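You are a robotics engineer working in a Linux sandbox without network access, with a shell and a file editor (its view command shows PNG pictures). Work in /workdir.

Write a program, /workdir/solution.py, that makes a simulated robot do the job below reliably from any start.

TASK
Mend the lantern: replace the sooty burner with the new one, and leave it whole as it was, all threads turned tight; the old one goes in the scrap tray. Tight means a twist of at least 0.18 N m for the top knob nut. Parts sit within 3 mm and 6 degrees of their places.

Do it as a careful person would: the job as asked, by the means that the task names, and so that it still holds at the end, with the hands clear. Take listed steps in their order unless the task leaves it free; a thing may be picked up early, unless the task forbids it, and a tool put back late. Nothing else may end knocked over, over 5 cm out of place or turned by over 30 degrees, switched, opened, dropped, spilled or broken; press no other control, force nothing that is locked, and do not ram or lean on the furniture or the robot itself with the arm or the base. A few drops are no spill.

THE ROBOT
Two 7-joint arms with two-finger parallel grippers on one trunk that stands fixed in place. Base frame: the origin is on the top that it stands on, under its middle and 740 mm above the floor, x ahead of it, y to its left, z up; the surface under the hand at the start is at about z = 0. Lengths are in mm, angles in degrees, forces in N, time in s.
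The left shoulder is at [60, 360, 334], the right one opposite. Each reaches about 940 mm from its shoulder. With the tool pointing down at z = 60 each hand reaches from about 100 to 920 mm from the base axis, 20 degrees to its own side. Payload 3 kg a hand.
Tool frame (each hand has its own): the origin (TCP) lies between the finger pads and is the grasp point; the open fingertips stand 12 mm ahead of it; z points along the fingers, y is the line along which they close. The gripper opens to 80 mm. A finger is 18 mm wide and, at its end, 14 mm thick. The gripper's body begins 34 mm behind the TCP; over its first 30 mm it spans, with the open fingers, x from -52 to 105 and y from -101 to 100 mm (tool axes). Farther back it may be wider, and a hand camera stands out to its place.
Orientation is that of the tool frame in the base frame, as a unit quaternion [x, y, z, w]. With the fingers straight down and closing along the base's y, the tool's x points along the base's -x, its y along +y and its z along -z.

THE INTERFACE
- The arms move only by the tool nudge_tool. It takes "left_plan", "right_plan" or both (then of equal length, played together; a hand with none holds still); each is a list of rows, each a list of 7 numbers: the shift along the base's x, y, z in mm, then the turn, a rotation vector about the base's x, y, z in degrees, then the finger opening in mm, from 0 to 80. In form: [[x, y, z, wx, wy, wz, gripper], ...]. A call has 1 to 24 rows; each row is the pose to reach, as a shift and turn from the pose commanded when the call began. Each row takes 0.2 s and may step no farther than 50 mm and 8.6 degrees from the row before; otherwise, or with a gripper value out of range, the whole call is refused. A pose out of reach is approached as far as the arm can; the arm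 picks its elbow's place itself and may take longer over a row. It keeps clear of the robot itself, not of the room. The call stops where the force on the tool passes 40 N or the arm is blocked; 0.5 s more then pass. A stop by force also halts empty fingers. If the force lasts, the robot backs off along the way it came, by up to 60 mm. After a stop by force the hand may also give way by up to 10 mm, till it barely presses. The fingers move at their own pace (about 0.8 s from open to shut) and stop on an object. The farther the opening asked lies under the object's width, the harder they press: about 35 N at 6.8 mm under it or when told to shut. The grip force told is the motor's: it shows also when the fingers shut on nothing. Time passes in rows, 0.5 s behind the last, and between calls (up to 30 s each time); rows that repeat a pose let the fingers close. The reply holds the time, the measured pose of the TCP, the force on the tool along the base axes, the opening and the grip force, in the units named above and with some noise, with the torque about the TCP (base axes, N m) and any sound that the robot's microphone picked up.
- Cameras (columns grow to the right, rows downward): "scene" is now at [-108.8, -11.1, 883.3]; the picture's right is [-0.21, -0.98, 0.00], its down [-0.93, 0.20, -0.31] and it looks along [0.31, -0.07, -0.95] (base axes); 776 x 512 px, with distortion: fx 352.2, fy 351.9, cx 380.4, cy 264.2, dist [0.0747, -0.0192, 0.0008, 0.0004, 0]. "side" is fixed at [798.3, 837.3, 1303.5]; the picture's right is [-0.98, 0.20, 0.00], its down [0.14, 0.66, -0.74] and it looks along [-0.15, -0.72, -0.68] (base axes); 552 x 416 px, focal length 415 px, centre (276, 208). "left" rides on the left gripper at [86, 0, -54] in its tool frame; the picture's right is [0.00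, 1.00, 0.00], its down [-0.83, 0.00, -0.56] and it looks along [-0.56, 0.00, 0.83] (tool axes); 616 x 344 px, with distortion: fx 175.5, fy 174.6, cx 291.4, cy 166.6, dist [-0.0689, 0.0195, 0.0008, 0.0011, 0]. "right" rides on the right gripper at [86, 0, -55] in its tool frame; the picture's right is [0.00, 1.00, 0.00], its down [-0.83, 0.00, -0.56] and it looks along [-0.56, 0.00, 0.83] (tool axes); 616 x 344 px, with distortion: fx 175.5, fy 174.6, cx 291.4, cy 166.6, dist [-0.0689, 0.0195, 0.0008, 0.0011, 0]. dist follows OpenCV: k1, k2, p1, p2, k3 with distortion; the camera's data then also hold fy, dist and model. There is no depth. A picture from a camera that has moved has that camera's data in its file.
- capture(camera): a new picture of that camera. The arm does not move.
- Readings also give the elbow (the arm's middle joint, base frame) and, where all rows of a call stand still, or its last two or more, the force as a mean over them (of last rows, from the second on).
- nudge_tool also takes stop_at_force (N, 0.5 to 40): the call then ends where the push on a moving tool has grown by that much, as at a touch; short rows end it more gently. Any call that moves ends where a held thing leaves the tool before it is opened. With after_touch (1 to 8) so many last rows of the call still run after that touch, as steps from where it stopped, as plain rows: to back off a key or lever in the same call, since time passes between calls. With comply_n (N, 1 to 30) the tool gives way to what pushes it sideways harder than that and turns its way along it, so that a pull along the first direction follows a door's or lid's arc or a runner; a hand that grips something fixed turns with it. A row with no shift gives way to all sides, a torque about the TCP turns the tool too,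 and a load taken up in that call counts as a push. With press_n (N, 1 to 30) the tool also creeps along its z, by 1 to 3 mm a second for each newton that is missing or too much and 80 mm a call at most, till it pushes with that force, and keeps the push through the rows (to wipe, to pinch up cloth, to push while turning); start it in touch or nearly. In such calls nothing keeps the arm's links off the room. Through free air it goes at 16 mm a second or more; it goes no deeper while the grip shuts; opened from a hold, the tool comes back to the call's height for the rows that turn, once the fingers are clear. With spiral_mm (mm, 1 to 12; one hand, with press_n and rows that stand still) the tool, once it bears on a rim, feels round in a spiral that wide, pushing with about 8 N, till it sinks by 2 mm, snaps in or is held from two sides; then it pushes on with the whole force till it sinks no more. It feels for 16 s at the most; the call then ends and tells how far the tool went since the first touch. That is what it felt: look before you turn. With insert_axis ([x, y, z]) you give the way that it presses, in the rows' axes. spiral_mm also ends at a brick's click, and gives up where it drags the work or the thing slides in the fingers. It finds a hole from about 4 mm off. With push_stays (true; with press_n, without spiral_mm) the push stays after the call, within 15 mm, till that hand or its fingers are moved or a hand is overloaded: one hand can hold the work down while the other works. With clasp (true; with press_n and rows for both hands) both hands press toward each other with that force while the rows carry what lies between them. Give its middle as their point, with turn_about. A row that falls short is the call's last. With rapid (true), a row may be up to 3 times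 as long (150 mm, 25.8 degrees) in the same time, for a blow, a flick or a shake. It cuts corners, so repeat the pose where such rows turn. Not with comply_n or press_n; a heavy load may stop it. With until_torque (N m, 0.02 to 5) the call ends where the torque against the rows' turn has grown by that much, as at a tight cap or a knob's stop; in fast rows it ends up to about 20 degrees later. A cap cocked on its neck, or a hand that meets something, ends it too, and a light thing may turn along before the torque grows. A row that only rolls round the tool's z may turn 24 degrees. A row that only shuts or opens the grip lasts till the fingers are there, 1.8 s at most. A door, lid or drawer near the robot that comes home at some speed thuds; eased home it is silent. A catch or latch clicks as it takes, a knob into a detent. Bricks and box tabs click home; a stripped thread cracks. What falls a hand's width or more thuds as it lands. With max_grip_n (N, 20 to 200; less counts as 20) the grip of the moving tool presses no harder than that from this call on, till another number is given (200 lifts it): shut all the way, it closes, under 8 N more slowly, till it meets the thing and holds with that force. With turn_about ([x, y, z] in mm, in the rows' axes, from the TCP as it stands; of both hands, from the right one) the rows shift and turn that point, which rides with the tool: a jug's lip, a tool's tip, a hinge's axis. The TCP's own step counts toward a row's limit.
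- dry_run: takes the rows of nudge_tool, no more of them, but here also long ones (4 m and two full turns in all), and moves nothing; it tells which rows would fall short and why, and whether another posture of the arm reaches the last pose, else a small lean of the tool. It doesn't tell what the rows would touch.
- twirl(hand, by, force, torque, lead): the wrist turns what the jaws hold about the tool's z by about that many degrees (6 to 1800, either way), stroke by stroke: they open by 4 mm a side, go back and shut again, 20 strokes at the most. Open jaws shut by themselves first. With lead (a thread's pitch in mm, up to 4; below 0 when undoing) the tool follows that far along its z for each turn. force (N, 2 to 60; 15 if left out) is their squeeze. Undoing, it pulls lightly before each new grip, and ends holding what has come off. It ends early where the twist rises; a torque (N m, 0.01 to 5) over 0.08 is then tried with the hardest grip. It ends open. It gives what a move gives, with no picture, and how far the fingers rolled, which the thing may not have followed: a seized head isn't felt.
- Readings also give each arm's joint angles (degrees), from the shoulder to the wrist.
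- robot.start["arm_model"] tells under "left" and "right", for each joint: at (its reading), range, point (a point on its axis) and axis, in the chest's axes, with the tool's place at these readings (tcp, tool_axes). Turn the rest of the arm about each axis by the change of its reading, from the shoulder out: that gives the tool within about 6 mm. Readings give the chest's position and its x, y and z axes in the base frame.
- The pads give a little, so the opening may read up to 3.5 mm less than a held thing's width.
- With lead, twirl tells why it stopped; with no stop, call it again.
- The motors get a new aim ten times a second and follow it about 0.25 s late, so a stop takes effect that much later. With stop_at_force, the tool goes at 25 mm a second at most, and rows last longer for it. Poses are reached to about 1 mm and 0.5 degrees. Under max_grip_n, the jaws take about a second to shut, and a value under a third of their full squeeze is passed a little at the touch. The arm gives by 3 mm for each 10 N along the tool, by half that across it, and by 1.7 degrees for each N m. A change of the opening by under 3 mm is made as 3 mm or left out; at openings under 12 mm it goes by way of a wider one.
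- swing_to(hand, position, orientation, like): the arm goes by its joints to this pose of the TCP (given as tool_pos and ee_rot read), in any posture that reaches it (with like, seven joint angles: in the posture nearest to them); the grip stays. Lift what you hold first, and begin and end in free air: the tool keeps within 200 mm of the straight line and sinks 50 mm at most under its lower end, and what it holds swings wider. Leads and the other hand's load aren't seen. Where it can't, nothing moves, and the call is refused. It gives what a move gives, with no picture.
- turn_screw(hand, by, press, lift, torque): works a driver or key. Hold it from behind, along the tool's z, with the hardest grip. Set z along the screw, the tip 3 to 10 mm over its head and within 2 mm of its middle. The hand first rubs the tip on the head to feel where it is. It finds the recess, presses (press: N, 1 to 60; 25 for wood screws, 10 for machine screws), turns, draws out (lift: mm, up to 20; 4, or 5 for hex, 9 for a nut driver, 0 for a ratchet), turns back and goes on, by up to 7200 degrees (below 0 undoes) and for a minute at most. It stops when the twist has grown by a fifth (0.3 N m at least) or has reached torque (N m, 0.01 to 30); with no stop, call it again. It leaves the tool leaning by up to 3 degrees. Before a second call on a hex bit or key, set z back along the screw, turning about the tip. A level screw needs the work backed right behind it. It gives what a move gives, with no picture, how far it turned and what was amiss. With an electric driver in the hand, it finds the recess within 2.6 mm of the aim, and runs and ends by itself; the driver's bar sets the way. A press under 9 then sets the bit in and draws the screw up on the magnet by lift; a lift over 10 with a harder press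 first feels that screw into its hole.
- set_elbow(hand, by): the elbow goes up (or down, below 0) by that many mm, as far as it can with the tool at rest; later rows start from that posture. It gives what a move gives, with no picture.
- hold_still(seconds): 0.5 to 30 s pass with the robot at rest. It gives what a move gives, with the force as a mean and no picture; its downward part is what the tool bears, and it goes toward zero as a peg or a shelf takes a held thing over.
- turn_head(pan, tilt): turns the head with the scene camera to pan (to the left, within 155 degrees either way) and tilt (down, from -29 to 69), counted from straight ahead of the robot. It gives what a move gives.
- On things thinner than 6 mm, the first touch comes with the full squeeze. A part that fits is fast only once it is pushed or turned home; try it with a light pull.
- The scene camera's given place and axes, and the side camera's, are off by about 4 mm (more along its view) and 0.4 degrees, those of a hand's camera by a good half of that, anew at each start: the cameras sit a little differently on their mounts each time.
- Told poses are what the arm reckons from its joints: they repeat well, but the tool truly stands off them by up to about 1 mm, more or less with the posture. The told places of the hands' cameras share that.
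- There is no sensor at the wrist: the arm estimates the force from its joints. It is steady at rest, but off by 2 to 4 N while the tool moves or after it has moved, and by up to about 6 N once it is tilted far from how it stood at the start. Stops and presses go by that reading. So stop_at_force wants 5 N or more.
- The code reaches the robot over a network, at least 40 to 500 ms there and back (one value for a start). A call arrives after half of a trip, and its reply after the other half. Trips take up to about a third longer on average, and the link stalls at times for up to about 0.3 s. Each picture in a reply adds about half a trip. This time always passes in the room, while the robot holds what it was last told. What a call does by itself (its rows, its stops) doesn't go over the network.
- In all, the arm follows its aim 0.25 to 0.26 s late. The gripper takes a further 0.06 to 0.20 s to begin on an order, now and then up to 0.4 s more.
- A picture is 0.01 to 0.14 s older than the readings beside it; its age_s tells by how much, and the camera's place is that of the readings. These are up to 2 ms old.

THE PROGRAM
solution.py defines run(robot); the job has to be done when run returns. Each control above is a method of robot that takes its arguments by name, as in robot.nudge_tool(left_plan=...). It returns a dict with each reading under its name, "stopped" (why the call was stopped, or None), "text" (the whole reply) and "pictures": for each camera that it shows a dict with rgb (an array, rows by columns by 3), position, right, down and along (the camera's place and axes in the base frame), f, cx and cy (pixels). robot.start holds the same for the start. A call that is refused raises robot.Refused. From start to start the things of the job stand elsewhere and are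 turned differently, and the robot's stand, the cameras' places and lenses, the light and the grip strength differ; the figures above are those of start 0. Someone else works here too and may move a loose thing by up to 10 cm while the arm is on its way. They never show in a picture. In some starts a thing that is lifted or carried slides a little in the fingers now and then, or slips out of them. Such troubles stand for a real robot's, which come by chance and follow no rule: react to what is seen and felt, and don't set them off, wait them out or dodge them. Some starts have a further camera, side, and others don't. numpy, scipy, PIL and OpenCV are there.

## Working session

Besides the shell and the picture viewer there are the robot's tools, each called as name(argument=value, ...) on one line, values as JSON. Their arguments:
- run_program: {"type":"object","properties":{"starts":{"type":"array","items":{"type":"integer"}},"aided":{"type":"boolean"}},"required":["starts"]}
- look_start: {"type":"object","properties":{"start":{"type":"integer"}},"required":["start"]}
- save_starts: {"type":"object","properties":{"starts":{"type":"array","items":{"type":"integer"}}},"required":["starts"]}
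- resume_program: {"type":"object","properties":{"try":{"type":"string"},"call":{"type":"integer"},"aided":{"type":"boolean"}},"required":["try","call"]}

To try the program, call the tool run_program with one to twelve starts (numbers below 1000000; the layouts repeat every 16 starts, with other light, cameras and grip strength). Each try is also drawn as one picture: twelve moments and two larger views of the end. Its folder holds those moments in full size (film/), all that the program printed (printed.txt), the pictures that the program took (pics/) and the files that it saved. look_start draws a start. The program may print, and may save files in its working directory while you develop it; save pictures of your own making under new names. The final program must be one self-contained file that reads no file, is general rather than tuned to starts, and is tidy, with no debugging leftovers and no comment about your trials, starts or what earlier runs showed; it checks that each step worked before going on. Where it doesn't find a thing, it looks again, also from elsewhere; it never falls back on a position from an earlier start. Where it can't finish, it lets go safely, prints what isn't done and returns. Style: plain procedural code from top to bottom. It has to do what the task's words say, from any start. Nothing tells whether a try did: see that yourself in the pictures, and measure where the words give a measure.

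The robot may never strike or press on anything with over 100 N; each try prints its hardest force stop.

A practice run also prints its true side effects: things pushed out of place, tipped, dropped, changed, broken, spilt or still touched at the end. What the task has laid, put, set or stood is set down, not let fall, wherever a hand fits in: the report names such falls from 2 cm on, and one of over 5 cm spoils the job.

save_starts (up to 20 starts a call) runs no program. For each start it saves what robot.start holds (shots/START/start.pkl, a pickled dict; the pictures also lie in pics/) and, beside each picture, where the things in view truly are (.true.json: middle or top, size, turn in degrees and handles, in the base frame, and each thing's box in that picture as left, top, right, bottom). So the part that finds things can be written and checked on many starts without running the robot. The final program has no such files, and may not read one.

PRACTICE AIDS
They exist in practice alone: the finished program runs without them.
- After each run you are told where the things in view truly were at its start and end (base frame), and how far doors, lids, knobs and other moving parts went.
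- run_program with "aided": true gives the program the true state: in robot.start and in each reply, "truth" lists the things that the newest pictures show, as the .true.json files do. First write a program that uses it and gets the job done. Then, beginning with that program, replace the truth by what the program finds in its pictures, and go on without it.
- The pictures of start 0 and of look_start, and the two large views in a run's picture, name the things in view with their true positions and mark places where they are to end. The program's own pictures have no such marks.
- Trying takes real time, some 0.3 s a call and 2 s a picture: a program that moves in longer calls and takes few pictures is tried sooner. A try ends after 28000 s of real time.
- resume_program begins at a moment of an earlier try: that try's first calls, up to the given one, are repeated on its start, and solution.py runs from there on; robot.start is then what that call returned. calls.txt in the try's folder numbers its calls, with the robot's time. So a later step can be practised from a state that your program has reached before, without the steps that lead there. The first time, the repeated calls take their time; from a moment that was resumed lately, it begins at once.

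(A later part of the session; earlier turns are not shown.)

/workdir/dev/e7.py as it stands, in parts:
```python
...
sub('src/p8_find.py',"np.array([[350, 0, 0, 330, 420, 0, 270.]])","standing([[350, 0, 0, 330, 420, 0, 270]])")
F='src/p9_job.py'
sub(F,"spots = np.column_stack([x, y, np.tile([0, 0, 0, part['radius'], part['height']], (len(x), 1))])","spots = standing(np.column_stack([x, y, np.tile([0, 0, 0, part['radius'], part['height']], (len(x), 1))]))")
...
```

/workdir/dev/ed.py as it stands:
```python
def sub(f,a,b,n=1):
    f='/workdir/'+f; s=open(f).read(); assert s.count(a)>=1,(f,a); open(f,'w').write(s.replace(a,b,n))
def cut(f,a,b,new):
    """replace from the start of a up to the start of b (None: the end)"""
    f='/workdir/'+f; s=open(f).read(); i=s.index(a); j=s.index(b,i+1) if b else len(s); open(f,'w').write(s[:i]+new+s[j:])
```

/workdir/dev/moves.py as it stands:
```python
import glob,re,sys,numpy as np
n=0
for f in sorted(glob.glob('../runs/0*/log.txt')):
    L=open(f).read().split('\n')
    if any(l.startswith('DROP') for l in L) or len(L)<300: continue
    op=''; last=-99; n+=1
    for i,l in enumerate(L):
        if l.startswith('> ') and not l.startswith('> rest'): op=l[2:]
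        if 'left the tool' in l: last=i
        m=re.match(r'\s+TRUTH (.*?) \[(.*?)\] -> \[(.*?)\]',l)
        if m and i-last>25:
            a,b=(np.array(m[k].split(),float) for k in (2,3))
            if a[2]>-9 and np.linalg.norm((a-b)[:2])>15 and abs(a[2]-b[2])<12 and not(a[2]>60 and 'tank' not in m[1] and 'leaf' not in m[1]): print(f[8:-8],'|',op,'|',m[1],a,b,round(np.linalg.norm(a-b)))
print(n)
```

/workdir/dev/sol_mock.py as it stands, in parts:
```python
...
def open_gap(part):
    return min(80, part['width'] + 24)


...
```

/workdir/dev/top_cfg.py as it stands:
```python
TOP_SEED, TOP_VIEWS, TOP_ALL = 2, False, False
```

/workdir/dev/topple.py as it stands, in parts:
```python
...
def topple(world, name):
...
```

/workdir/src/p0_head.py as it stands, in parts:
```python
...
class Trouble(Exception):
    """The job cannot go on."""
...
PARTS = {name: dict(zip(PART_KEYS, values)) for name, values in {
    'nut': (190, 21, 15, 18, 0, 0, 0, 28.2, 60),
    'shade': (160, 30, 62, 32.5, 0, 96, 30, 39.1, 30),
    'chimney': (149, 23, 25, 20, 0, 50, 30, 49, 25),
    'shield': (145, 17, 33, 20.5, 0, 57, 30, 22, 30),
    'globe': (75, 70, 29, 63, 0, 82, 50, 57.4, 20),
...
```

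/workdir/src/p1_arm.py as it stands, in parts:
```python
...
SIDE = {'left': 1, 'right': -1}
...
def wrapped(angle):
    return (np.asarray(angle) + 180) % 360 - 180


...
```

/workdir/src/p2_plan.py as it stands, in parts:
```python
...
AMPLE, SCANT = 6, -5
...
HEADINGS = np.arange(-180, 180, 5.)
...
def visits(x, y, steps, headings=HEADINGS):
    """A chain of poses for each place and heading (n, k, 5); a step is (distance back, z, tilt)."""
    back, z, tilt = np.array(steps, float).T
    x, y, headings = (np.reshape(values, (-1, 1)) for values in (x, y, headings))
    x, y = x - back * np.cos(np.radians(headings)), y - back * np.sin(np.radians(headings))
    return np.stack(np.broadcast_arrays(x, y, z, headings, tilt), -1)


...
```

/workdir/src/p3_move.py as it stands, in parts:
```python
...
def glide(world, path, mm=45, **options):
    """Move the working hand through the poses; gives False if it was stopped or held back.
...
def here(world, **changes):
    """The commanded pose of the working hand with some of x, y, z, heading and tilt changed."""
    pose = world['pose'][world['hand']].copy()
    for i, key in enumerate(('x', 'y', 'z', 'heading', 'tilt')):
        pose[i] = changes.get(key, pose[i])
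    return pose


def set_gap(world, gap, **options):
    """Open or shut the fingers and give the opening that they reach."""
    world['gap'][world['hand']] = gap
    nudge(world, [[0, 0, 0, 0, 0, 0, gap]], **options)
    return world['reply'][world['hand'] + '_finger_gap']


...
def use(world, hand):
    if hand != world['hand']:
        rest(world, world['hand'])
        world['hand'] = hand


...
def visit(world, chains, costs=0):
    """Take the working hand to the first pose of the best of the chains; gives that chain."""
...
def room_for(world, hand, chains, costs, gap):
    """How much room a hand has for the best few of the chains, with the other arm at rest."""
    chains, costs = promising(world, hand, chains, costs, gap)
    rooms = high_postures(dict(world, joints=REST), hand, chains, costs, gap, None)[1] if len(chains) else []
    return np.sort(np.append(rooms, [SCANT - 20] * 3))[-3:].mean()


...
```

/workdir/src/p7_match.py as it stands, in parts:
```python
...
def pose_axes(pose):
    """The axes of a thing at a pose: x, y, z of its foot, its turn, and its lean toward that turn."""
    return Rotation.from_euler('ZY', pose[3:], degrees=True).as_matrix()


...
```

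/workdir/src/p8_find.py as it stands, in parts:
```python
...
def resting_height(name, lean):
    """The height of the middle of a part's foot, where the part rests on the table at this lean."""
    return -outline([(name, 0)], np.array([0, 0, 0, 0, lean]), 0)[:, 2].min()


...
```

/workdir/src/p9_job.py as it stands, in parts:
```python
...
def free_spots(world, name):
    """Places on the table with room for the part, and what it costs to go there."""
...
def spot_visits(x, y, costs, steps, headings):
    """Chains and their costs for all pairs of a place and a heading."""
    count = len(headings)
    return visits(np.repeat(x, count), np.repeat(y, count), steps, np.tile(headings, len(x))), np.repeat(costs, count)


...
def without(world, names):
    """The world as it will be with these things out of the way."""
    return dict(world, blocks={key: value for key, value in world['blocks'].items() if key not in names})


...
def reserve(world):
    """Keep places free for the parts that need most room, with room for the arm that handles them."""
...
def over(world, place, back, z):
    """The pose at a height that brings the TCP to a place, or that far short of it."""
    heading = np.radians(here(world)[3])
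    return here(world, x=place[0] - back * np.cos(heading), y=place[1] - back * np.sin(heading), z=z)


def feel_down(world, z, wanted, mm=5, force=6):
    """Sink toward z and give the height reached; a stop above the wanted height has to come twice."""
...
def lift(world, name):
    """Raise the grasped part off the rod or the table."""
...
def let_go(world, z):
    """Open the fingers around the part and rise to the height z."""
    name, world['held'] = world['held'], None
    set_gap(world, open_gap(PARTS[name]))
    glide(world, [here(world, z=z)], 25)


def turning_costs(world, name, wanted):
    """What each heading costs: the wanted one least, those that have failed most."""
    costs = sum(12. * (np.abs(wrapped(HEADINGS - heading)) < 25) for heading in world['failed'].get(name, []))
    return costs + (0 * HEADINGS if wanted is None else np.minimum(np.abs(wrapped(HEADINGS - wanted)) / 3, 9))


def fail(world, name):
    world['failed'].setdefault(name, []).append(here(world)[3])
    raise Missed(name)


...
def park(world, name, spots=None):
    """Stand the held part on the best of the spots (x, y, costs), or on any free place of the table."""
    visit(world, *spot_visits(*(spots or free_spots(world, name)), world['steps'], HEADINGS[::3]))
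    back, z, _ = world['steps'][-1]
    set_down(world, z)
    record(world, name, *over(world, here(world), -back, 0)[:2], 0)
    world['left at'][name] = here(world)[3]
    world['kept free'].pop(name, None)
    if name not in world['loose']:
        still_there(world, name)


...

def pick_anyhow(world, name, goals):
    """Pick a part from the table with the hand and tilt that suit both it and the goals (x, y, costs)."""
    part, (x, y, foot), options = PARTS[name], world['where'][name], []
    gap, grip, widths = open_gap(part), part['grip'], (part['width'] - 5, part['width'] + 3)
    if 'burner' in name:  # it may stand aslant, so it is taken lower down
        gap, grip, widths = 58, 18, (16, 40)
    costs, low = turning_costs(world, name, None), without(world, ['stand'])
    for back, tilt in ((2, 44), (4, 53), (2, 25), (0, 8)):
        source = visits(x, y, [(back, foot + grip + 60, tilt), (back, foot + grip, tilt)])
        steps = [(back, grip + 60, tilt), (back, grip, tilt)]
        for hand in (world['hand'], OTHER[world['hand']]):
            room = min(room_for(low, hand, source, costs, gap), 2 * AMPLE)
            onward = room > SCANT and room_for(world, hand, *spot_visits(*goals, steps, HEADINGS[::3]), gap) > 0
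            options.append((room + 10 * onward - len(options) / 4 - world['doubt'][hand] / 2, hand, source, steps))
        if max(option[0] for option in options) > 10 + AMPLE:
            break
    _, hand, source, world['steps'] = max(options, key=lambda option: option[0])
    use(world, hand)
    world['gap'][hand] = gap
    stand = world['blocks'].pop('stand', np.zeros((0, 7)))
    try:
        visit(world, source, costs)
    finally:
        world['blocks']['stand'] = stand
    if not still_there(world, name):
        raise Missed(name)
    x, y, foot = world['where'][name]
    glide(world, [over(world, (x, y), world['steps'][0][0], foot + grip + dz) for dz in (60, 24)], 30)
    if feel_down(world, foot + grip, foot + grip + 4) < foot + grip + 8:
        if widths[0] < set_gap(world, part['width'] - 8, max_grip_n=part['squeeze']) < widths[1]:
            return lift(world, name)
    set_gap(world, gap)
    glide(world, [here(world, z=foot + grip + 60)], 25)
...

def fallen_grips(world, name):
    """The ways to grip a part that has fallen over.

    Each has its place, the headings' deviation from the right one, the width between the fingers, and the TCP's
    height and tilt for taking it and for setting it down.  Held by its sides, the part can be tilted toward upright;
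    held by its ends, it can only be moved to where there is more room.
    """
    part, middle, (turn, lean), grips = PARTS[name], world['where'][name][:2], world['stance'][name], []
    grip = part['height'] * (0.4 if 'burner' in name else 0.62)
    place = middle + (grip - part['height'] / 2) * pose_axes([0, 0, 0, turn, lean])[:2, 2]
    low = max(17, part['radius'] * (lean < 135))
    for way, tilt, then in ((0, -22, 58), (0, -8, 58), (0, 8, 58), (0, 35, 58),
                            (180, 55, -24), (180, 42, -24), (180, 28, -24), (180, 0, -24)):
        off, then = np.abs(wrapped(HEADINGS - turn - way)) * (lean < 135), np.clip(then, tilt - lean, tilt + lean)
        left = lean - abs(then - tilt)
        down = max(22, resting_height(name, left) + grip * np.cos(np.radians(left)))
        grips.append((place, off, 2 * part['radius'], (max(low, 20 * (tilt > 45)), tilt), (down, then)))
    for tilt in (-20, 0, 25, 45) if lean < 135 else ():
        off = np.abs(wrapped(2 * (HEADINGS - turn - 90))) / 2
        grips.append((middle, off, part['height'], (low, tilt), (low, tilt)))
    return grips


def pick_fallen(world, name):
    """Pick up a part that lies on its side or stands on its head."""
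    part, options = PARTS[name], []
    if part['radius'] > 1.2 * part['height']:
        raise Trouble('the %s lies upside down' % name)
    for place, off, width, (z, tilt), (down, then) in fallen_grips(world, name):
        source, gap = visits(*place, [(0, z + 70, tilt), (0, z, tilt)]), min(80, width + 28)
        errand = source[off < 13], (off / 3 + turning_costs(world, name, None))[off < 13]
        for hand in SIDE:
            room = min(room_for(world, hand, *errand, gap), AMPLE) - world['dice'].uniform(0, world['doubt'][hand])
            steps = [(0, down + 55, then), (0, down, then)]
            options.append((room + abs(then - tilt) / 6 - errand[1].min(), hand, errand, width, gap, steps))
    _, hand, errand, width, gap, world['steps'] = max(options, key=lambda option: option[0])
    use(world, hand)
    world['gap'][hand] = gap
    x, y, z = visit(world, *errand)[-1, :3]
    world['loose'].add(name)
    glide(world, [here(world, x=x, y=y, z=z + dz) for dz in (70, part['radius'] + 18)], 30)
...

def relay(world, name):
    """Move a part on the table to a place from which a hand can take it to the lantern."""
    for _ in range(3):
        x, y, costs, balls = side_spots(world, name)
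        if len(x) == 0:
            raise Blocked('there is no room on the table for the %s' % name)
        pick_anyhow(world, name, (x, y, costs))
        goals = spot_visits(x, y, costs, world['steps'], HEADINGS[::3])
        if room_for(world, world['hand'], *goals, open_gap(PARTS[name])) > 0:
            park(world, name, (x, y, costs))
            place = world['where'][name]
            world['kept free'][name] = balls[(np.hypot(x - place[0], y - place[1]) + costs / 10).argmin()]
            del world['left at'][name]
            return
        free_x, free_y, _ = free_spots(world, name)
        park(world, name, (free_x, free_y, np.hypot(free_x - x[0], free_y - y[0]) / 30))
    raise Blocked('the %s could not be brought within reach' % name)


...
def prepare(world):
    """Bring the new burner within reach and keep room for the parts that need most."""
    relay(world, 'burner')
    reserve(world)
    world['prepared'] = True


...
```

```bash
cd /workdir && cat src/p8_find.py
```

```text
# ---------------------------------------------------------------- finding things

# The scores from which a fit counts: for a loose part at once or for want of a better one, for any other thing,
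# for a part on the rod, and for the lantern near its place.
SURE, SUSPECTED, SEEN, ON_ROD, GLIMPSED = 0.5, 0.32, 0.42, 0.26, 0.19
NEAR = 18
PIXEL_CENTRE = 0.9, 0.55  # the told picture coordinates of the first pixel's middle
# Where things are looked for first, how far around, and in which turns.
HAUNTS = {'leaflet': ((390, -40), 300, range(-130, -49, 4)), 'lantern': ((150, -30), 400, [0]),
          'tray': ((220, 250), 400, range(0, 180, 15)), 'stand': ((230, -400), 300, range(0, 90, 15)),
          'burner': ((230, -400), 300, [0])}

# The leans at which a fallen part may rest.  The globe and the mantle are alike at both ends.
LEANS = {'nut': (55, 90, 180), 'shade': (180,), 'chimney': (90, 180), 'shield': (148, 180), 'globe': (90,),
         'mantle': (90,), 'burner': (90, 119, 180), 'sooty burner': (90, 119, 180)}


def note_mounts(world):
    """Note how the hand cameras are told to sit on their tools."""
    for hand in SIDE:
        picture, (tcp, axes) = world['robot'].start['pictures'][hand], tool(world, hand)
        camera = np.column_stack([picture[key] for key in ('right', 'down', 'along')])
        world['mount'][hand] = (picture['position'] - tcp) @ axes, axes.T @ camera


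def blank_arms(world, view):
    for hand in SIDE:
        centres, radii, link = arm_balls(hand, world['joints'][hand][None])
        seen = link < (5 if hand == view['camera'] else 9)
        blank_balls(view, centres[0, seen], radii[seen])


def view_of(world, camera, picture):
    """Prepare a picture for fitting.  The fingers show where a hand camera truly sits."""
    rgb = np.asarray(picture['rgb'])
    view = dict(picture, camera=camera, colour=rgb.astype(np.float32) / np.float32(rgb.mean()), tones=tones(rgb),
                place=np.array(picture['position'], float), free=np.ones(rgb.shape[:2], np.float32),
                axes=np.column_stack([picture[key] for key in ('right', 'down', 'along')]))
    view.update(edge_maps(view['colour']), cx=picture['cx'] - PIXEL_CENTRE[0], cy=picture['cy'] - PIXEL_CENTRE[1])
    if camera not in SIDE:
        view['place'] += world['scene shift'] * (camera == 'scene')
        blank_arms(world, view)
        return view
    (offset, turn), gap = world['mount'][camera], world['reply'][camera + '_finger_gap']
    view['tool'] = view['axes'] @ turn.T
    view['tcp'] = view['place'] - view['tool'] @ offset
    holding = world['held'] and camera == world['hand']
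    if not holding:
        world['mount errors'][camera].append(mount_error(view, gap))
    view['place'] += view['tool'] @ np.median(world['mount errors'][camera], 0)
    blank_gripper(view, gap)
    if holding:
        see_held(world, view)
    return view


def look(world, camera):
    return view_of(world, camera, world['robot'].capture(camera=camera)['pictures'][camera])


def see_held(world, view):
    """Measure where the foot of the held part is, counted from the TCP, and blank the part out.

    The part is most likely where it was gripped, or straight under that place.
    """
    name, part, across = world['held'], PARTS[world['held']], view['tool'][:, 1]
    ahead = np.cross(across, [0, 0, -1])
    foot = view['tcp'] + part['back'] * ahead - [0, 0, part['grip']]
    shifts = grid(np.arange(-5, 5.1, 0.5), np.arange(-1.5, 1.6, 0.5), np.arange(-13, 3.1, 0.5))
    places, shape = foot + shifts @ [ahead, across, [0, 0, 1]], model(view, [(name, 0)], np.array([*foot, 0, 0]))
    odds = 1 / (1 + shifts ** 2 @ [0.02, 0.04, 0] + np.minimum(0.02 * shifts[:, 2] ** 2, 0.1))
    best = places[(match(view, shape, places, 'sharp') * odds).argmax()]
    seen = match(view, shape, best[None], 'plain')[0] > 0.2
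    world['offset'] = best - view['tcp'] if seen else None
    blank_out(view, outline([(name, 0)], np.array([*(best if seen else foot), 0, 0])))


def without_others(world, view, name):
    """The view without the robot and the other things, among which there are some that look like parts."""
    view = dict(view, free=view['free'].copy())
    if name in PARTS:
        blank_arms(world, view)
        blank_balls(view, MAST[MAST[:, 3] < 60, :3], MAST[MAST[:, 3] < 60, 3] + 6)
        for other in set(world['blocks']) & {'lantern', 'leaflet', *PARTS} - {name, 'globe'}:
            if not fallen(world, other):
                pose = np.array([*world['where'][other], *world['stance'][other]])
                blank_out(view, outline(pieces_of(world, other), pose))
    return view


def resting_height(name, lean):
    """The height of the middle of a part's foot, where the part rests on the table at this lean."""
    return -outline([(name, 0)], np.array([0, 0, 0, 0, lean]), 0)[:, 2].min()


def stances_of(world, name, wide, loose):
    """The heights, turns and leans in which a thing may rest."""
    if name not in PARTS:
        return [(0, turn, 0) for turn in (HAUNTS[name][2] if wide else world['stance'][name][:1])]
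    found = [(0, 0, 0), (TRAY_FLOOR, 0, 0)]
    if 'stand' in world['where']:
        found += [(STAND_TOP, 0, 0)] + [(STAND_TOP - 2, world['stance']['stand'][0] + 90 * k, 25) for k in range(4)]
    for lean in LEANS[name] if loose else ():
        found += [(resting_height(name, lean), turn, lean) for turn in range(0, 360, 20 if lean < 180 else 360)]
    return found


def may_rest(world, view, name, places, stance):
    """Whether a thing can rest at the places in this stance."""
    good = np.ones(len(places), bool)
    if name not in PARTS:
        return good
    z, _, lean = stance
    places = places + pose_axes([0, 0, *stance])[:, 2] * PARTS[name]['height'] / 2
    if masked(view, lean):
        good &= sample(view['mask'], project(view, places[:, None] + ring(9, 0, 6))).mean(1) > 0.4
    for place in world['refuted'].get(name, [])[1:]:
        good &= np.linalg.norm(places[:, :2] - place, axis=1) > NEAR
    radius, floor = PARTS[name]['radius'], places * [1, 1, 0] - [0, 0, 99]
    apart = {key: block_distances(floor, blocks).min(1) for key, blocks in world['blocks'].items() if key != name}
    to_stand, to_tray = (apart.pop(key, np.full(len(places), 99.)) for key in ('stand', 'tray'))
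    del apart['room']
    good &= np.min([*apart.values(), block_distances(floor, FEET).min(1)], 0) > radius - 14
    good &= (np.abs(to_tray) > radius - 9) & (places[:, 0] > -20)
    if lean == 25:
        return good & (to_stand > -8) & (to_stand < radius + 8)
    if lean == 0:
        return good & {0: (to_stand > radius - 9) & (to_tray > 0), STAND_TOP: to_stand < 5, TRAY_FLOOR: to_tray < 0}[z]
    return good & (to_stand > 0)


def refined(view, pieces, pose):
    """A leaning part's pose with its turn and lean refined as well, and its score."""
    return settle(view, pieces, pose, [1, 1, 0, 8, 4 * (pose[4] < 45)])


def record_pose(world, name, pose, loose=False):
    """Note the pose of a thing.  A loose part has to be inspected afterward."""
    half = np.array([0, 0, PARTS[name]['height'] / 2 if name in PARTS else 0])
    record(world, name, *(pose[:3] + pose_axes(pose) @ half - half), *pose[3:])
    if loose:
        world['loose'].add(name)


def best_fit(world, view, name, centre, reach, loose=False):
    """The pose within reach of the centre at which a thing fits a view best, and its score.

    A loose part may lie any way up.
    """
    wide, pieces = reach > 2 * NEAR, pieces_of(world, name)
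    free = (0, 0, 0) if name not in PANELS else (0, 1.5 if name == 'leaflet' or not wide else 7, 0)
    view = with_mask(without_others(world, view, name) if wide else view, name)
    pose, score = spot(view, pieces, centre, reach, stances_of(world, name, wide, loose), free,
                       partial(may_rest, world, view, name))
    return refined(view, pieces, pose) if score > 0.2 and 0 < pose[4] < 180 else (pose, score)


def sight(world, view, name, centre, reach, loose=False):
    """Look for a thing in a view, within reach of the centre, and note where it is; gives whether it shows."""
    pose, score = best_fit(world, view, name, centre, reach, loose)
    if score < (GLIMPSED if name == 'lantern' and reach <= NEAR else SURE if loose else SEEN):
        return False
    record_pose(world, name, pose, loose)
    return True


def look_from_above(world, hand, x, y):
    """Bring a hand high over a place and take a picture with it."""
    use(world, hand)
    dx, dy = grid([0, 50, -50, 100], [0, 50, -50]).T
    visit(world, *spot_visits(x + dx, y + dy, np.hypot(dx, dy) / 30, [(0, SWING_HEIGHT, 25)], HEADINGS[::6]))
    return look(world, hand)


def search(world, name, centre, reach, loose=False):
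    """Look for a thing from above with a hand and with the head: around the centre, then all over the table."""
    places, fits = [(max(centre[0], 200), centre[1])] * 2 + [(280, -130), (280, 170), (280, -400), (150, 0)], []
    for k, (x, y) in enumerate(places):
        hand = world['hand'] if world['held'] or k == 0 else 'left' if y > 0 else 'right'
        if k == 1 and not world['held']:
            rest(world, world['hand'])
        for camera in ('scene',) if k == 1 else (hand, 'scene'):
            try:
                view = look(world, camera) if camera == 'scene' else look_from_above(world, hand, x, y)
            except Blocked:
                continue
            fits.append(best_fit(world, view, name, *((centre, reach) if k < 2 else ((x, y), 350)), loose))
            pose, score = max(fits, key=lambda fit: fit[1])
            if score >= (SEEN if not loose else SUSPECTED if k else SURE):
                return record_pose(world, name, pose, loose)
    raise Trouble('the %s is nowhere to be seen' % name)


def still_there(world, name):
    """Look at a thing with the working hand and note where it is; gives False if it has moved."""
    name = 'lantern' if name in world['stack'] else name
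    before, view = world['where'][name], look(world, world['hand'])
    if sight(world, view, name, before, NEAR):
        world['refuted'][name] = []
        return np.linalg.norm(world['where'][name][:2] - before[:2]) < 10
    world['refuted'].setdefault(name, []).append(before[:2])
    if not sight(world, view, name, before, 140):
        search(world, name, before[:2], 200, name in PARTS)
    return False


def close_views(world, name):
    """Two pictures of a part on the table, from near by and from different sides; none if no hand can get there."""
    (x, y, _), top, views = world['where'][name], world['blocks'][name][0, 6], []
    steps = [(0, top + 60, 5), (-30, top + 75, 20), (40, top + 85, 25), (0, top + 125, 10), (0, TRAVEL_HEIGHT, 10)]
    chains = np.vstack([visits(x, y, [step], HEADINGS[::2]) for step in steps])
    costs = (chains[:, 0, 2] - top - 60) / 14 + world['dice'].uniform(0, 2, len(chains))
    use(world, best_hand(world, 60, (chains, costs))[0])
    world['gap'][world['hand']] = 60
    for _ in range(2):
        try:
            visit(world, chains, costs)
        except Blocked:
            if not views and min(world['doubt'].values()) == 0:
                raise
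            break
        views.append(with_mask(look(world, world['hand']), name, close=True))
        costs = costs + 20 * (np.abs(wrapped(chains[:, 0, 3] - here(world)[3])) < 60)
    return views


def inspect(world, name):
    """Find out how a loose part rests, by the pose that fits two close views best."""
    views, pieces, options = close_views(world, name), [(name, 0)], [(0, None)]
    place, possible = world['where'][name][:2], stances_of(world, name, False, True)
    for view in views:
        for lean in {stance[2] for stance in possible}:
            pose = spot(view, pieces, place, 2 * NEAR, [stance for stance in possible if stance[2] == lean],
                        allowed=partial(may_rest, world, view, name))[0]
            if pose is not None:
                pose = refined(view, pieces, pose)[0] if 0 < lean < 180 else pose
                score = np.mean([settle(other, pieces, pose, [0.3, 0.3, 0, 0, 0])[1] for other in views])
                options.append((score + 0.02 * (lean == 0), pose))
    score, pose = max(options, key=lambda option: option[0])
    if score < SUSPECTED:
        world['refuted'].setdefault(name, []).extend([place] * 2)
        search(world, name, place, 300, True)
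        raise Missed(name)
    record_pose(world, name, pose)
    world['loose'].remove(name)


def note_table(world, views):
    """Note the places in front of the robot that the pictures show to be bare table."""
    places = grid(np.arange(40, 591, 20), np.arange(-400, 331, 20), [0])
    points, bare = places[:, None] + np.vstack([ring(15, 0, 6), ring(38, 0, 14)]), 0
    for view in views:
        pixels = project(view, points)
        tone, low_high = sample(view['tones'], pixels), np.array(WOOD)
        wood = ((tone > low_high[:, 0]) & (tone < low_high[:, 1])).all(2)
        bare = bare | (wood & (sample(view['free'], pixels) > 0.99))
    world['table'] = places[(bare.mean(1) > 0.8) & (places @ [1, 0.63, 0] < 640), :2]


def survey(world):
    """Find the lantern, the tray, the leaflet, the stand and the new burner, and put the arms at rest."""
    note_mounts(world)
    views = {camera: view_of(world, camera, picture) for camera, picture in world['robot'].start['pictures'].items()}
    missing = [name for name in ('leaflet', 'lantern', 'tray')
               if not sight(world, views['scene'], name, *HAUNTS[name][:2])]
    note_room(world)
    if missing:
        world['blocks']['unknown'] = np.array([[350, 0, 0, 330, 420, 0, 270.]])
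    for hand in ('right', 'left'):
        rest(world, hand)
    scene = look(world, 'scene')
    for name in missing:
        if not sight(world, scene, name, *HAUNTS[name][:2]):
            search(world, name, *HAUNTS[name][:2])
    world['blocks'].pop('unknown', None)
    note_room(world)
    close = look_from_above(world, 'right', 280, -400)
    rough = world['where']['leaflet']
    if not missing and sight(world, close, 'leaflet', rough, NEAR):
        world['scene shift'] = world['where']['leaflet'] - rough
        scene['place'] += world['scene shift']
        for name in ('lantern', 'tray'):
            record(world, name, *(world['where'][name] + world['scene shift']), *world['stance'][name])
    sight(world, close, 'stand', *HAUNTS['stand'][:2])
    if not sight(world, close, 'burner', *HAUNTS['burner'][:2]):
        search(world, 'burner', *HAUNTS['burner'][:2])
    note_table(world, [scene, close])
```

```bash
cd /workdir && cat dev/u10.py dev/u11.py dev/topple.py dev/top_cfg.py dev/build.sh dev/ed.py
```

```text
# Monte Carlo: a part has fallen over; can it be picked?
from w import *
from multiprocessing import Pool
P=[]
for run in sorted(r.split('/')[-1] for r in glob.glob('../runs/03[46]_*')):
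    S=load(run); seen=set()
    for s in S:
        n=s['label'].split(' ',1)[-1]; key=(s['label'],n in s['stack'])
        if s['label'].startswith(('take','pick_anyhow')) and key not in seen and n in s['where'] and n not in('shade','shield') and s['held'] is None:
            seen.add(key); s=dict(s); del s['picture']; P.append((run,s,n))
def one(i):
    run,s,n=P[i]; rng=np.random.default_rng(i); w=world_of(s); part=PARTS[n]; p0=w['where'][n].copy(); on=n in w['stack']; forget(w,n)
    B=np.vstack([v for k,v in w['blocks'].items() if k not in (n,'room') and k not in w['stack']]+[FEET])
    for k in range(90):
        a=rng.uniform(0,7); p=p0*[1,1,0]+(rng.uniform(70,220) if on else rng.uniform(0,110))*np.array([np.cos(a),np.sin(a),0])
        d=block_distances(p,B).min()-part['radius']
        if d<1 or p[0]<10 or p@[1,.63,0]>680: continue
        record(w,n,*p[:2],part['radius']-part['height']/2,rng.uniform(0,360),90); best=[-25,-25,-25]
        for place,off,width,(z,tilt),(down,then) in fallen_grips(w,n):
            src=visits(*place,[(0,z+70,tilt),(0,z,tilt)])[off<OFF]; k=0 if abs(then-tilt)>45 else 1 if then!=tilt else 2
            for h in SIDE:
                if best[k]<3: best[k]=max(best[k],room_for(w,h,src,np.zeros(len(src)),min(80,width+GAP)))
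        near=min((k for k in w['blocks'] if k!=n),key=lambda k:block_distances(p,w['blocks'][k]).min())
        return [(best,run,n,p[:2].round().tolist(),near,round(float(d)))]
    return []
OFF,GAP=int(sys.argv[1]),int(sys.argv[2])
R=sum(Pool(2).map(one,range(len(P))),[]); r=np.array([x[0] for x in R]); np.set_printoptions(precision=2); print(len(R),'infeasible',(np.maximum.accumulate(r,1)<-12).mean(0),'<0',(np.maximum.accumulate(r,1)<0).mean(0))
import collections; print(collections.Counter((x[4],min(x[5]//15*15,45)) for x in R if max(x[0])<-12).most_common())
# Monte Carlo: a part has fallen over; can it be picked?
from w import *
from multiprocessing import Pool
P=[]
for run in sorted(r.split('/')[-1] for r in glob.glob('../runs/03[46]_*')):
    S=load(run); seen=set()
    for s in S:
        n=s['label'].split(' ',1)[-1]; key=(s['label'],n in s['stack'])
        if s['label'].startswith(('take','pick_anyhow')) and key not in seen and n in s['where'] and n not in('shade','shield') and s['held'] is None:
            seen.add(key); s=dict(s); del s['picture']; P.append((run,s,n))
def one(i):
    run,s,n=P[i]; rng=np.random.default_rng(i); w=world_of(s); part=PARTS[n]; p0=w['where'][n].copy(); on=n in w['stack']; forget(w,n)
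    B=np.vstack([v for k,v in w['blocks'].items() if k not in (n,'room') and k not in w['stack']]+[FEET])
    for k in range(90):
        a=rng.uniform(0,7); p=p0*[1,1,0]+(rng.uniform(70,220) if on else rng.uniform(0,110))*np.array([np.cos(a),np.sin(a),0])
        d=block_distances(p,B).min()-part['radius']
        if d<1 or p[0]<10 or p@[1,.63,0]>680: continue
        record(w,n,*p[:2],part['radius']-part['height']/2,rng.uniform(0,360),90); best=[-25]*6
        for place,off,width,(z,tilt),(down,then) in fallen_grips(w,n):
            src=visits(*place,[(0,z+70,tilt),(0,z,tilt)])[off<OFF]; k=0 if abs(then-tilt)>45 else 1 if then!=tilt else 2
            for h in SIDE:
                if best[k]<3: best[k]=max(best[k],room_for(w,h,src,np.zeros(len(src)),min(80,width+GAP)))
        z=max(17,part['radius'])
        for k,gap,zz,ww in ((3,min(80,2*part['radius']+20),z,w),(4,min(80,2*part['radius']+14),z+3,without(w,['stand'])),(5,10,z+12,without(w,['stand']))):
            for tilt in (-25,-10,10,25,40,55):
                for h in SIDE:
                    if max(best)<0: best[k]=max(best[k],room_for(ww,h,visits(*p[:2],[(0,zz+70,tilt),(0,max(zz,20*(tilt>45)),tilt)]),0,gap))
        near=min((k for k in w['blocks'] if k!=n),key=lambda k:block_distances(p,w['blocks'][k]).min())
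        return [(best,run,n,p[:2].round().tolist(),near,round(float(d)))]
    return []
OFF,GAP=int(sys.argv[1]),int(sys.argv[2])
R=sum(Pool(2).map(one,range(len(P))),[]); r=np.array([x[0] for x in R]); np.set_printoptions(precision=2); print(len(R),'infeasible',(np.maximum.accumulate(r,1)<-12).mean(0),'<0',(np.maximum.accumulate(r,1)<0).mean(0))
import collections; print(collections.Counter((x[4],min(x[5]//15*15,45)) for x in R if max(x[0])<-12).most_common())

print([(x[1][-3:],)+x[2:] for x in R if max(x[0])<-12])
# ================================================================ development only: topple each part once
TOP = {'done': set(), 'rng': None, 'tries': {}}
_park, _place, _pf = park, place_held, pick_fallen
def topple(world, name):
    rng = TOP['rng'] = TOP['rng'] or np.random.default_rng(int(abs(world['where']['lantern'][0]) * 1000) + TOP_SEED)
    TOP['done'].add(name); part = PARTS[name]; back, z, tilt = world['steps'][-1]
    other = 58 if tilt < 15 else -27; low = rng.uniform(40, 95) + (name == 'globe') * 25
    x, y, c = free_spots(world, name); c = c + rng.uniform(0, 2, len(c))
    chain = visit(world, *spot_visits(x, y, c, [(0, low + 60, tilt), (0, low + 50, other), (0, low, other)], HEADINGS[::3])); glide(world, chain[1:])
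    print('DROP', name); world['held'] = None; set_gap(world, open_gap(part)); place = here(world)[:2]
    glide(world, [here(world, z=low + 60), here(world, z=TRAVEL_HEIGHT)], 25)
    LOG['op'] = 'view ' + name; look(world, world['hand']); look(world, 'scene')
    p = true_place(name)
    if p is not None and p[2] > -40 and TOP_VIEWS:
        for t in (-22, 55, 12):
            try: visit(world, visits(p[0], p[1], [(0, 90, t)]), rng.uniform(0, 9, len(HEADINGS))); look(world, world['hand'])
            except Blocked: pass
        glide(world, [here(world, z=TRAVEL_HEIGHT)], 25)
    raise Dropped(name)
def park(world, name, spots=None):
    if name not in TOP['done'] and name in ('nut', 'chimney', 'globe', 'mantle', 'burner'): return topple(world, name)
    return _park(world, name, spots)
def place_held(world):
    if world['held'] == 'sooty burner' and 'sooty burner' not in TOP['done']: return topple(world, 'sooty burner')
    return _place(world)
def mend(world):
    survey(world); last, n = None, 0
    for k in range(70):
        if scrapped(world) and not TOP_ALL or world['stack'] == WHOLE and world['twist'] >= TIGHT: return
        try: next_step(world)
        except (Missed, Trouble) as e:
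            bad = [p for p in TOP['done'] if p != world['held'] and p not in world['stack'] and (p not in world['blocks'] or world['stance'][p][1] > 45)]
            for p in bad:
                TOP['tries'][p] = TOP['tries'].get(p, 0) + 1
                if isinstance(e, Trouble) or TOP['tries'][p] > 5:
                    print('SETBACK GIVEUP', p, e); t = LOG['truth'].get(TRUE_NAMES[p], ([900, 900], 0))[0]; record(world, p, t[0], t[1], 0)
                    world['doubt'] = dict.fromkeys(SIDE, 0); world['prepared'] |= p == 'burner'
                    if p == 'sooty burner': return
            if isinstance(e, Trouble) and not bad: raise
TOP_SEED, TOP_VIEWS, TOP_ALL = 2, False, False
#!/bin/bash
# build.sh aided|logged|final [out]
cd /workdir; OUT=${2:-solution.py}
case $1 in
 aided) set -f; F="src/p[0-9]*.py dev/aided.py dev/hooks.py";;
 logged) set -f; F="src/p[0-9]*.py dev/hooks.py";;
 drops) set -f; F="src/p[0-9]*.py dev/hooks.py dev/drop_cfg.py dev/drops.py";;
 topple) set -f; F="src/p[0-9]*.py dev/hooks.py dev/top_cfg.py dev/topple.py";;
 final) set -f; F="src/p[0-9]*.py";;
esac
python3 - $OUT $F <<'P'
import sys,glob
parts=[open(f).read().strip('\n') for a in sys.argv[2:] for f in sorted(glob.glob(a))]
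open(sys.argv[1],'w').write('\n\n\n'.join(parts)+'\n')
P
python3 -m py_compile $OUT && wc -l $OUT
def sub(f,a,b,n=1):
    f='/workdir/'+f; s=open(f).read(); assert s.count(a)>=1,(f,a); open(f,'w').write(s.replace(a,b,n))
def cut(f,a,b,new):
    """replace from the start of a up to the start of b (None: the end)"""
    f='/workdir/'+f; s=open(f).read(); i=s.index(a); j=s.index(b,i+1) if b else len(s); open(f,'w').write(s[:i]+new+s[j:])
```

```bash
cd /workdir/dev && cat slips.py | head -30; python3 slips.py 2>&1 | tail -40; python3 moves.py 2>&1 | tail -20
```

```text
import glob,re,sys
for f in sorted(glob.glob('../runs/0*/log.txt')):
    L=open(f).read().split('\n')
    if any(l.startswith('DROP') for l in L): continue
    op=''
    for i,l in enumerate(L):
        if l.startswith('> ') and not l.startswith('> rest'): op=l[2:]
        if 'left the tool' in l:
            m=re.match(r'  #(\d+) t(\d+) (\w+) ([lr]) n\d+ (\[[^\]]*\]) h(\S+) t(\S+)',l)
            nxt=[x.strip()[:110] for x in L[i:i+40] if x.startswith(('    INSPECT','> take','Stopped'))][:1]
            if m: print(f[8:-8],op,m[1],m[3],m[5],'t'+m[7],nxt)
026_start15 relay burner 20 nudge [ 145.4 -480.4   63.5] t57 []
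026_start18 relay burner 21 nudge [ 192.3 -411.8   62.1] t57 []
029_start13 take globe 150 nudge [128.1 128.6 241.4] t50 ['> take globe']
030_start10 take mantle 320 nudge [  85.8 -197.3  180.7] t50 ['> take mantle']
033_start9 pick_anyhow burner 18 nudge [ 261.2 -442.7   66.5] t44 ['INSPECT burner [ 284.4 -434.5    4.5] [ 8. 90.] err [0.4 0.5 0.5] T 90 99.0']
034_start101 take shield 292 nudge [138.9  40.4  58.9] t30 ['INSPECT shield [136.8  41.7   0. ] [0. 0.] err [ 0.8  0.7 -0.5] T 0 -101.0']
035_start208 park chimney 171 swing [  93.8 -191.3  329.9] t30 ['INSPECT chimney [ 194.8 -472.    13.5] [341.2  90. ] err [ 102.8 -282.  -136. ] T 0 -167.0']
035_start212 take globe 198 nudge [  83.2 -132.1  223.9] t50 ['> take globe']
035_start212 thread burner 276 nudge [423.7 261.1 230.5] t61 ['INSPECT burner [414.6 262.2   4.5] [321.2  90. ] err [ 0.6 -0.8  0.5] T 90 -127.0']
035_start214 scrap sooty burner 275 nudge [158.6   6.9 244.9] t51 ['> take burner']
035_start222 thread chimney 345 nudge [ 320.6 -396.8  204. ] t30 ['INSPECT chimney [ 293.5 -455.     0. ] [0. 0.] err [-0.5  1.  -0.5] T 0 -168.0']
035_start222 take chimney 366 nudge [ 292.6 -454.9   60.3] t30 ['INSPECT chimney [ 293.6 -454.2    0. ] [0. 0.] err [-0.4  0.8 -0.5] T 0 -169.0']
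036_start208 pick_anyhow burner 21 nudge [ 128.9 -547.1   64.3] t44 ['INSPECT burner [ 102.6 -590.2    0. ] [  0. 180.] err None T None None']
036_start208 take globe 284 nudge [  94.1 -191.5  217.4] t50 ['> take globe']
036_start208 thread shade 525 swing [ 188.9 -175.5  330.2] t30 ['INSPECT shade [ 207.6 -157.2    0. ] [  0. 180.] err [ 0.6 -1.2 -6. ] T 160 111.0']
036_start212 park burner 50 nudge [101.5 214.9 173.4] t53 ['INSPECT burner [ 89.3 201.9   0. ] [0. 0.] err [0.3 0.9 0. ] T 0 135.0']
036_start212 park mantle 261 nudge [ 560.  -139.9  166.9] t50 ['INSPECT mantle [ 592.2 -148.1   -4. ] [172.  90.] err [ 0.2 -0.1  1. ] T 90 -101.0']
036_start212 park mantle 339 swing [ 559.6 -120.6  330.2] t-24 []
036_start326 thread shield 363 nudge [199.6 160.1 185.8] t30 ['INSPECT shield [200.5 159.7   0. ] [0. 0.] err [-0.5 -0.3 -0.5] T 0 -179.0']
036_start331 thread globe 261 nudge [ 300.  -339.2  239.9] t50 ['INSPECT globe [ 465.7 -602.9   -6.2] [46. 90.] err [ 0.7  0.1 -0.2] T 90 -45.0']
036_start333 pick_anyhow burner 26 nudge [ 166.1 -262.9   63.2] t44 ['INSPECT burner [ 155.2 -262.7    5.9] [170.9  25. ] err [-0.8  1.3 -1.1] T 34 98.0']
029_start15 | take globe | lantern shade [360. 301.  16.] [340. 367.  15.] 69
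030_start1 | take nut | top knob nut [300. -61.  11.] [317.  10.  11.] 73
030_start15 | pick_anyhow burner | burner [ 143. -480.   18.] [ 122. -470.   12.] 24
034_start102 | take burner | lantern globe [ 199. -140.   35.] [ 176. -120.   35.] 30
034_start104 | take shade | lantern shade [414. 315.  15.] [453. 301.  15.] 41
034_start110 | take shield | heat shield [ 45. 116.   9.] [88. 76.  9.] 59
034_start110 | take shield | heat shield [88. 76.  9.] [104.  61.   9.] 22
034_start114 | take chimney | slotted chimney [402. 261.  12.] [373. 192.  12.] 75
035_start222 | pick_anyhow burner | burner [ 229. -538.   12.] [ 240. -590.   12.] 53
036_start324 | take shade | lantern shade [ 561. -121.   15.] [575. -43.  15.] 79
036_start330 | take nut | top knob nut [ 225. -121.   11.] [ 161. -177.   11.] 85
55
```

```bash
cd /workdir/dev && cat > e1.py <<'E'
from ed import *
f='src/p9_job.py'
sub(f,'''def pick_anyhow(world, name, goals):''','''def visit_by_stand(world, chains, costs):
    """Visit a part that may lie on or beside the stand, which is so low that the hand can feel its way."""
    blocks = world['blocks']
    world['blocks'] = without(world, ['stand'])['blocks']
    try:
        return visit(world, chains, costs)
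    finally:
        world['blocks'] = blocks


def pick_anyhow(world, name, goals):''')
sub(f,'''    stand = world['blocks'].pop('stand', np.zeros((0, 7)))
    try:
        visit(world, source, costs)
    finally:
        world['blocks']['stand'] = stand
''','''    visit_by_stand(world, source, costs)
''')
sub(f,'''((2, 44), (4, 53), (2, 25), (0, 8)):''','''((2, 44), (4, 53), (2, 25), (0, 8), (0, -18)):''')
cut(f,'def fallen_grips(world, name):','def relay(world, name):','''def fallen_grips(world, name):
    """The ways to grip a part that has fallen over.

    Each has its place, the cost of each heading, the fingers' opening, and the TCP's height and tilt for taking the
    part and for setting it down.  Held by its sides, the part can be tilted toward upright; held any other way, it
    can only be moved to where there is more room.
    """
    part, middle, (turn, lean), grips = PARTS[name], world['where'][name][:2], world['stance'][name], []
    grip = part['height'] * (0.4 if 'burner' in name else 0.1 if name == 'shield' else 0.62)
    place = middle + (grip - part['height'] / 2) * pose_axes([0, 0, 0, turn, lean])[:2, 2]
    low, diagonal = max(17, part['radius'] * (lean < 135)), np.hypot(2 * part['radius'], part['height'])
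    for way, tilt, then in ((0, -22, 58), (0, -8, 58), (0, 8, 58), (0, 35, 58),
                            (180, 55, -24), (180, 42, -24), (180, 28, -24), (180, 0, -24)):
        off, then = np.abs(wrapped(HEADINGS - turn - way)) * (lean < 170), np.clip(then, tilt - lean, tilt + lean)
        left = lean - abs(then - tilt)
        down = max(22, resting_height(name, left) + grip * np.cos(np.radians(left)))
        grips.append((place, np.where(off < 13, off / 3, np.inf), 2 * part['radius'] + 20,
                      (max(low, 20 * (tilt > 45)), tilt), (down, then)))
    for tilt in (-25, -10, 10, 25, 40, 55) if lean < 135 else ():
        off, step = np.abs(wrapped(4 * (HEADINGS - turn))) / 4, (max(low, 20 * (tilt > 45)), tilt)
        grips.append((middle, np.where((off < 13) | (diagonal < 70), off / 6, np.inf), diagonal + 10, step, step))
    return grips


def pick_fallen(world, name):
    """Pick up a part that lies on its side or stands on its head."""
    part, low, options = PARTS[name], without(world, ['stand']), []
    if part['radius'] > 36:
        raise Trouble('the %s lies upside down' % name)
    for place, costs, gap, (z, tilt), (down, then) in fallen_grips(world, name):
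        source, gap, fit = visits(*place, [(0, z + 70, tilt), (0, z, tilt)]), min(80, gap), costs < np.inf
        errand = source[fit], (costs + turning_costs(world, name, None))[fit]
        for hand in SIDE:
            room = min(room_for(low, hand, *errand, gap), AMPLE) - world['dice'].uniform(0, world['doubt'][hand])
            steps = [(0, down + 55, then), (0, down, then)]
            options.append((room + abs(then - tilt) / 6 - errand[1].min(), hand, errand, gap, steps))
    _, hand, errand, gap, world['steps'] = max(options, key=lambda option: option[0])
    use(world, hand)
    world['gap'][hand] = gap
    x, y, z = visit_by_stand(world, *errand)[-1, :3]
    world['loose'].add(name)
    glide(world, [here(world, x=x, y=y, z=z + dz) for dz in (70, part['radius'] + 18)], 30)
    shut = min(2 * part['radius'], part['height'], part['width']) - 8
    if feel_down(world, z, z + 4) < z + 7 and shut + 3 < set_gap(world, shut, max_grip_n=part['squeeze']) < gap - 4:
        return lift(world, name)
    set_gap(world, gap)
    glide(world, [here(world, z=z + 70)], 25)
    fail(world, name)


''')
sub(f,'''    """Stand the held part on the best of the spots (x, y, costs), or on any free place of the table."""
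    visit(world, *spot_visits(*(spots or free_spots(world, name)), world['steps'], HEADINGS[::3]))
''','''    """Stand the held part on the best of the spots (x, y, costs), or on any free place of the table.

    A part that had fallen over is also given a new heading, at which it may be easier to grip.
    """
    chains, costs = spot_visits(*(spots or free_spots(world, name)), world['steps'], HEADINGS[::3])
    if name in world['loose']:
        costs = costs + 3 * np.abs(np.sin(np.radians(chains[:, 0, 3] - world['dice'].uniform(0, 180))))
    visit(world, chains, costs)
''')
sub(f,'''    relay(world, 'burner')
    reserve(world)''','''    if sum(world['doubt'].values()) < 48:
        relay(world, 'burner')
    reserve(world)''')
E
python3 e1.py; cd ..; grep -n "let_go(world\|def open_gap" -A0 src/*.py; cat dev/mock.py | head -80
```

```text
src/p3_move.py:127:def open_gap(part):
--
src/p9_job.py:149:def let_go(world, z):
--
src/p9_job.py:193:    let_go(world, z + 55)
--
src/p9_job.py:251:            let_go(world, clear_height(part))
import sys,io,contextlib,time
exec(open('/workdir/dev/sol_mock.py').read())
from layouts import layout
exec(open('/workdir/dev/why.py').read())
def SAVE(*a): pass
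class Mock:
    class Refused(Exception): pass
    def __init__(s,i,seed=0):
        st,T=layout(i); s.T=T; s.q={h:np.array(st[h+'_joint angles'],float) for h in SIDE}; s.t=0; s.gap=dict.fromkeys(SIDE,80.); s.held=None
        s.rng=r=np.random.default_rng(seed+100*i); j=lambda a:r.uniform(-a,a,2) if seed else 0
        s.L=np.array(T['hire lantern tank']['centre'][:2])+j(20); s.P={n:np.array([*s.L,p['seat']],float) for n,p in PARTS.items()}
        b=T['burner']['centre']; s.P['burner']=np.array([*(b[:2]+np.zeros(2)+j(0)),b[2]-12.]); s.thread=2190.; s.tz=0
        f=T['lantern leaflet']; f['centre']=[*(np.array(f['centre'][:2])+j(15)),133]
        s.aim={h:s.fk(h) for h in SIDE}; s.worst=(99,''); s.swings=0; s.start=dict(s.reply(),pictures={'scene':None})
    def fk(s,h):
        A,O=link_frames(h,s.q[h][None]); return O[0,8],A[0,8]
    def truth(s):
        out=[{'name':'hire lantern tank','centre':[*s.L,99],'yaw':0,'tilt':0,'foot_top_z':[0,198]}]+[s.T[n] for n in ('scrap tray','lantern leaflet','spare part stand') if n in s.T]
        for n,p in s.P.items(): out.append({'name':TRUE[n],'centre':[p[0],p[1],p[2]+PARTS[n]['height']/2],'yaw':0,'tilt':0,'foot_top_z':[p[2],p[2]+PARTS[n]['height']]})
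        return out
    def reply(s,stopped=None):
        r={'time_s':s.t,'stopped':stopped,'text':'','truth':s.truth(),'pictures':{}}
        for h in SIDE:
            p,A=s.fk(h); r.update({h+'_tool_pos':p,h+'_ee_rot':Rotation.from_matrix(A).as_quat(),h+'_joint angles':s.q[h].copy(),h+'_finger_gap':s.gap[h],h+'_wrist_force':[0,0,0],h+'_torque':[0,0,s.tz]})
        return r
    def capture(s,camera): s.t+=.5; return s.reply()
    def hold_still(s,seconds): s.t+=seconds; return s.reply()
    def dry_run(s,**k): s.t+=.3; return {'text':'ok'}
    def check(s,h):
        w=dict(LOG['world'],joints=s.q)
        if w['blocks']:
            v=slack(w,h,s.q[h][None],s.gap[h])[0]
            if v<s.worst[0] and s.t>25: s.worst=(round(v),why(w,h,s.q[h],s.gap[h]).split()[0],LOG['calls'])
    def swing_to(s,hand,position,orientation,like):
        s.swings+=1
        for q in np.linspace(s.q[hand],like,15)[1:]: s.q[hand]=q; s.check(hand)
        s.aim[hand]=s.fk(hand); s.t+=3.5
        if s.held: s.P[s.held]=s.fk(hand)[0]+s.off
        return s.reply()
    def support(s,n,xy):
        d=np.linalg.norm(xy-s.L)
        if d<10: return (196 if n=='nut' else PARTS[n]['seat']) if d<1.5 else 198
        t=s.T['scrap tray']; return 4 if np.linalg.norm(xy-t.get('top',t.get('centre'))[:2])<30 else 0
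    def nudge_tool(s,left_plan=None,right_plan=None,**k):
        h='left' if left_plan else 'right'; rows=np.array(left_plan or right_plan); assert 1<=len(rows)<=24
        if 'spiral_mm' in k:
            d=s.L-s.P[s.held][:2]; p=s.aim[h][0]+[*d,0]; p[2]=PARTS[s.held]['seat']-s.off[2]; A=s.aim[h][1]
            pose=np.r_[p,np.degrees(np.arctan2([A[0,1],A[2,0]],[-A[1,1],-A[2,2]]))]
            s.q[h]=track(h,s.q[h][None],pose[None],12)[0][0]; s.aim[h]=(p,A); s.P[s.held]=p+s.off; s.t+=5; return s.reply('sank')
        p0,A0=s.aim[h]; last=np.zeros(7); s.t+=.8
        for row in rows:
            d=row-last; last=row; assert np.linalg.norm(d[:3])<=50,d
            assert np.linalg.norm(d[3:6])<=8.6 or (np.linalg.norm(d[3:5])<.5 and abs(d[5])<=24 and np.linalg.norm(d[:3])<.5),d
            s.t+=max(.2,np.linalg.norm(d[:3])/25 if 'stop_at_force' in k else 0)
            p=p0+row[:3]; A=Rotation.from_rotvec(row[3:6],degrees=True).as_matrix()@A0; stop=None
            on=s.held=='nut' and s.thread>0 and np.linalg.norm(s.P['nut'][:2]-s.L)<2
            if s.held and not on and ('stop_at_force' in k or s.held=='nut') and d[2]<0:
                z=s.support(s.held,(p+s.off)[:2])-s.off[2]
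                if p[2]<z-(1 if 'stop_at_force' in k else 0): p[2]=z; stop='force' if 'stop_at_force' in k else None
            pose=np.r_[p,np.degrees(np.arctan2([A[0,1],A[2,0]],[-A[1,1],-A[2,2]]))]
            if s.held=='nut' and np.linalg.norm(s.P['nut'][:2]-s.L)<2 and s.P['nut'][2]<196.6:
                s.thread=max(0,s.thread-d[5]); s.tz=float(np.clip((s.thread-2155)*.01,0,.6)) if d[5]<0 else 0
                if s.tz>k.get('until_torque',9): stop='torque'
            s.q[h]=track(h,s.q[h][None],pose[None],6)[0][0]; s.aim[h]=(p,A); s.check(h)
            if s.held: s.P[s.held]=p+s.off if not on else np.array([*s.L,196-s.thread/365])
            if s.held and row[6]>s.gap[h]:
                if not on: s.P[s.held][2]=s.support(s.held,s.P[s.held][:2])
                s.held=None; s.tz=0
            if not s.held:
                s.gap[h]=row[6]
                for n,c in s.P.items():
                    if np.linalg.norm(c[:2]-p[:2])<8 and abs(p[2]-c[2]-PARTS[n]['grip'])<(14 if n=='burner' else 3) and row[6]<PARTS[n]['width']: s.held=n; s.gap[h]=PARTS[n]['width']; s.off=c-p
            if stop: return s.reply(stop)
        return s.reply()
if __name__=='__main__':
    seed=int(sys.argv[1])
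    for i in map(int,sys.argv[2:]):
        m=Mock(i,seed); buf=io.StringIO(); t0=time.time()
        with contextlib.redirect_stdout(buf): run(m)
        txt=buf.getvalue(); open(f'/tmp/mock{i}.txt','w').write(txt)
```

```bash
cd /workdir/dev && cat > e1.py <<'E'
from ed import *
f='src/p9_job.py'
sub(f,'''    name, world['held'] = world['held'], None
    set_gap(world, open_gap(PARTS[name]))
''','''    name, world['held'], width = world['held'], None, world['reply'][world['hand'] + '_finger_gap']
    set_gap(world, np.clip(width + 12, open_gap(PARTS[name]), 80))
''')
sub('dev/topple.py',"('nut', 'chimney', 'globe', 'mantle', 'burner')","TOP_NAMES")
open('top_cfg.py','w').write("TOP_SEED, TOP_VIEWS, TOP_ALL = 3, False, False\nTOP_NAMES = ('nut', 'chimney', 'shield', 'globe', 'mantle', 'burner')\n")
E
python3 e1.py; cd ..; dev/build.sh aided dev/sol_mock.py; cd dev; (OMP_NUM_THREADS=1 python3 mock.py 1 0 4 &  OMP_NUM_THREADS=1 python3 mock.py 1 6 10; wait) 2>&1 | tail; cd ..; dev/build.sh topple
```

```text
2103 dev/sol_mock.py
6 t 1093 calls 720 swings 27 rests 4 worst (-4, 'other8-1:-4', 718) setbacks 0 twist 2208 cpu 32 [] 
0 t 895 calls 490 swings 59 rests 10 worst (-107, 'room4:-107', 336) setbacks 0 twist 2200 cpu 35 [] 
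10 t 1148 calls 738 swings 45 rests 6 worst (-7, 'self8-2:-7', 22) setbacks 0 twist 2208 cpu 29 [] 
4 t 857 calls 459 swings 52 rests 10 worst (-2, 'q4:-2', 226) setbacks 0 twist 2208 cpu 34 [] 
2117 solution.py
```

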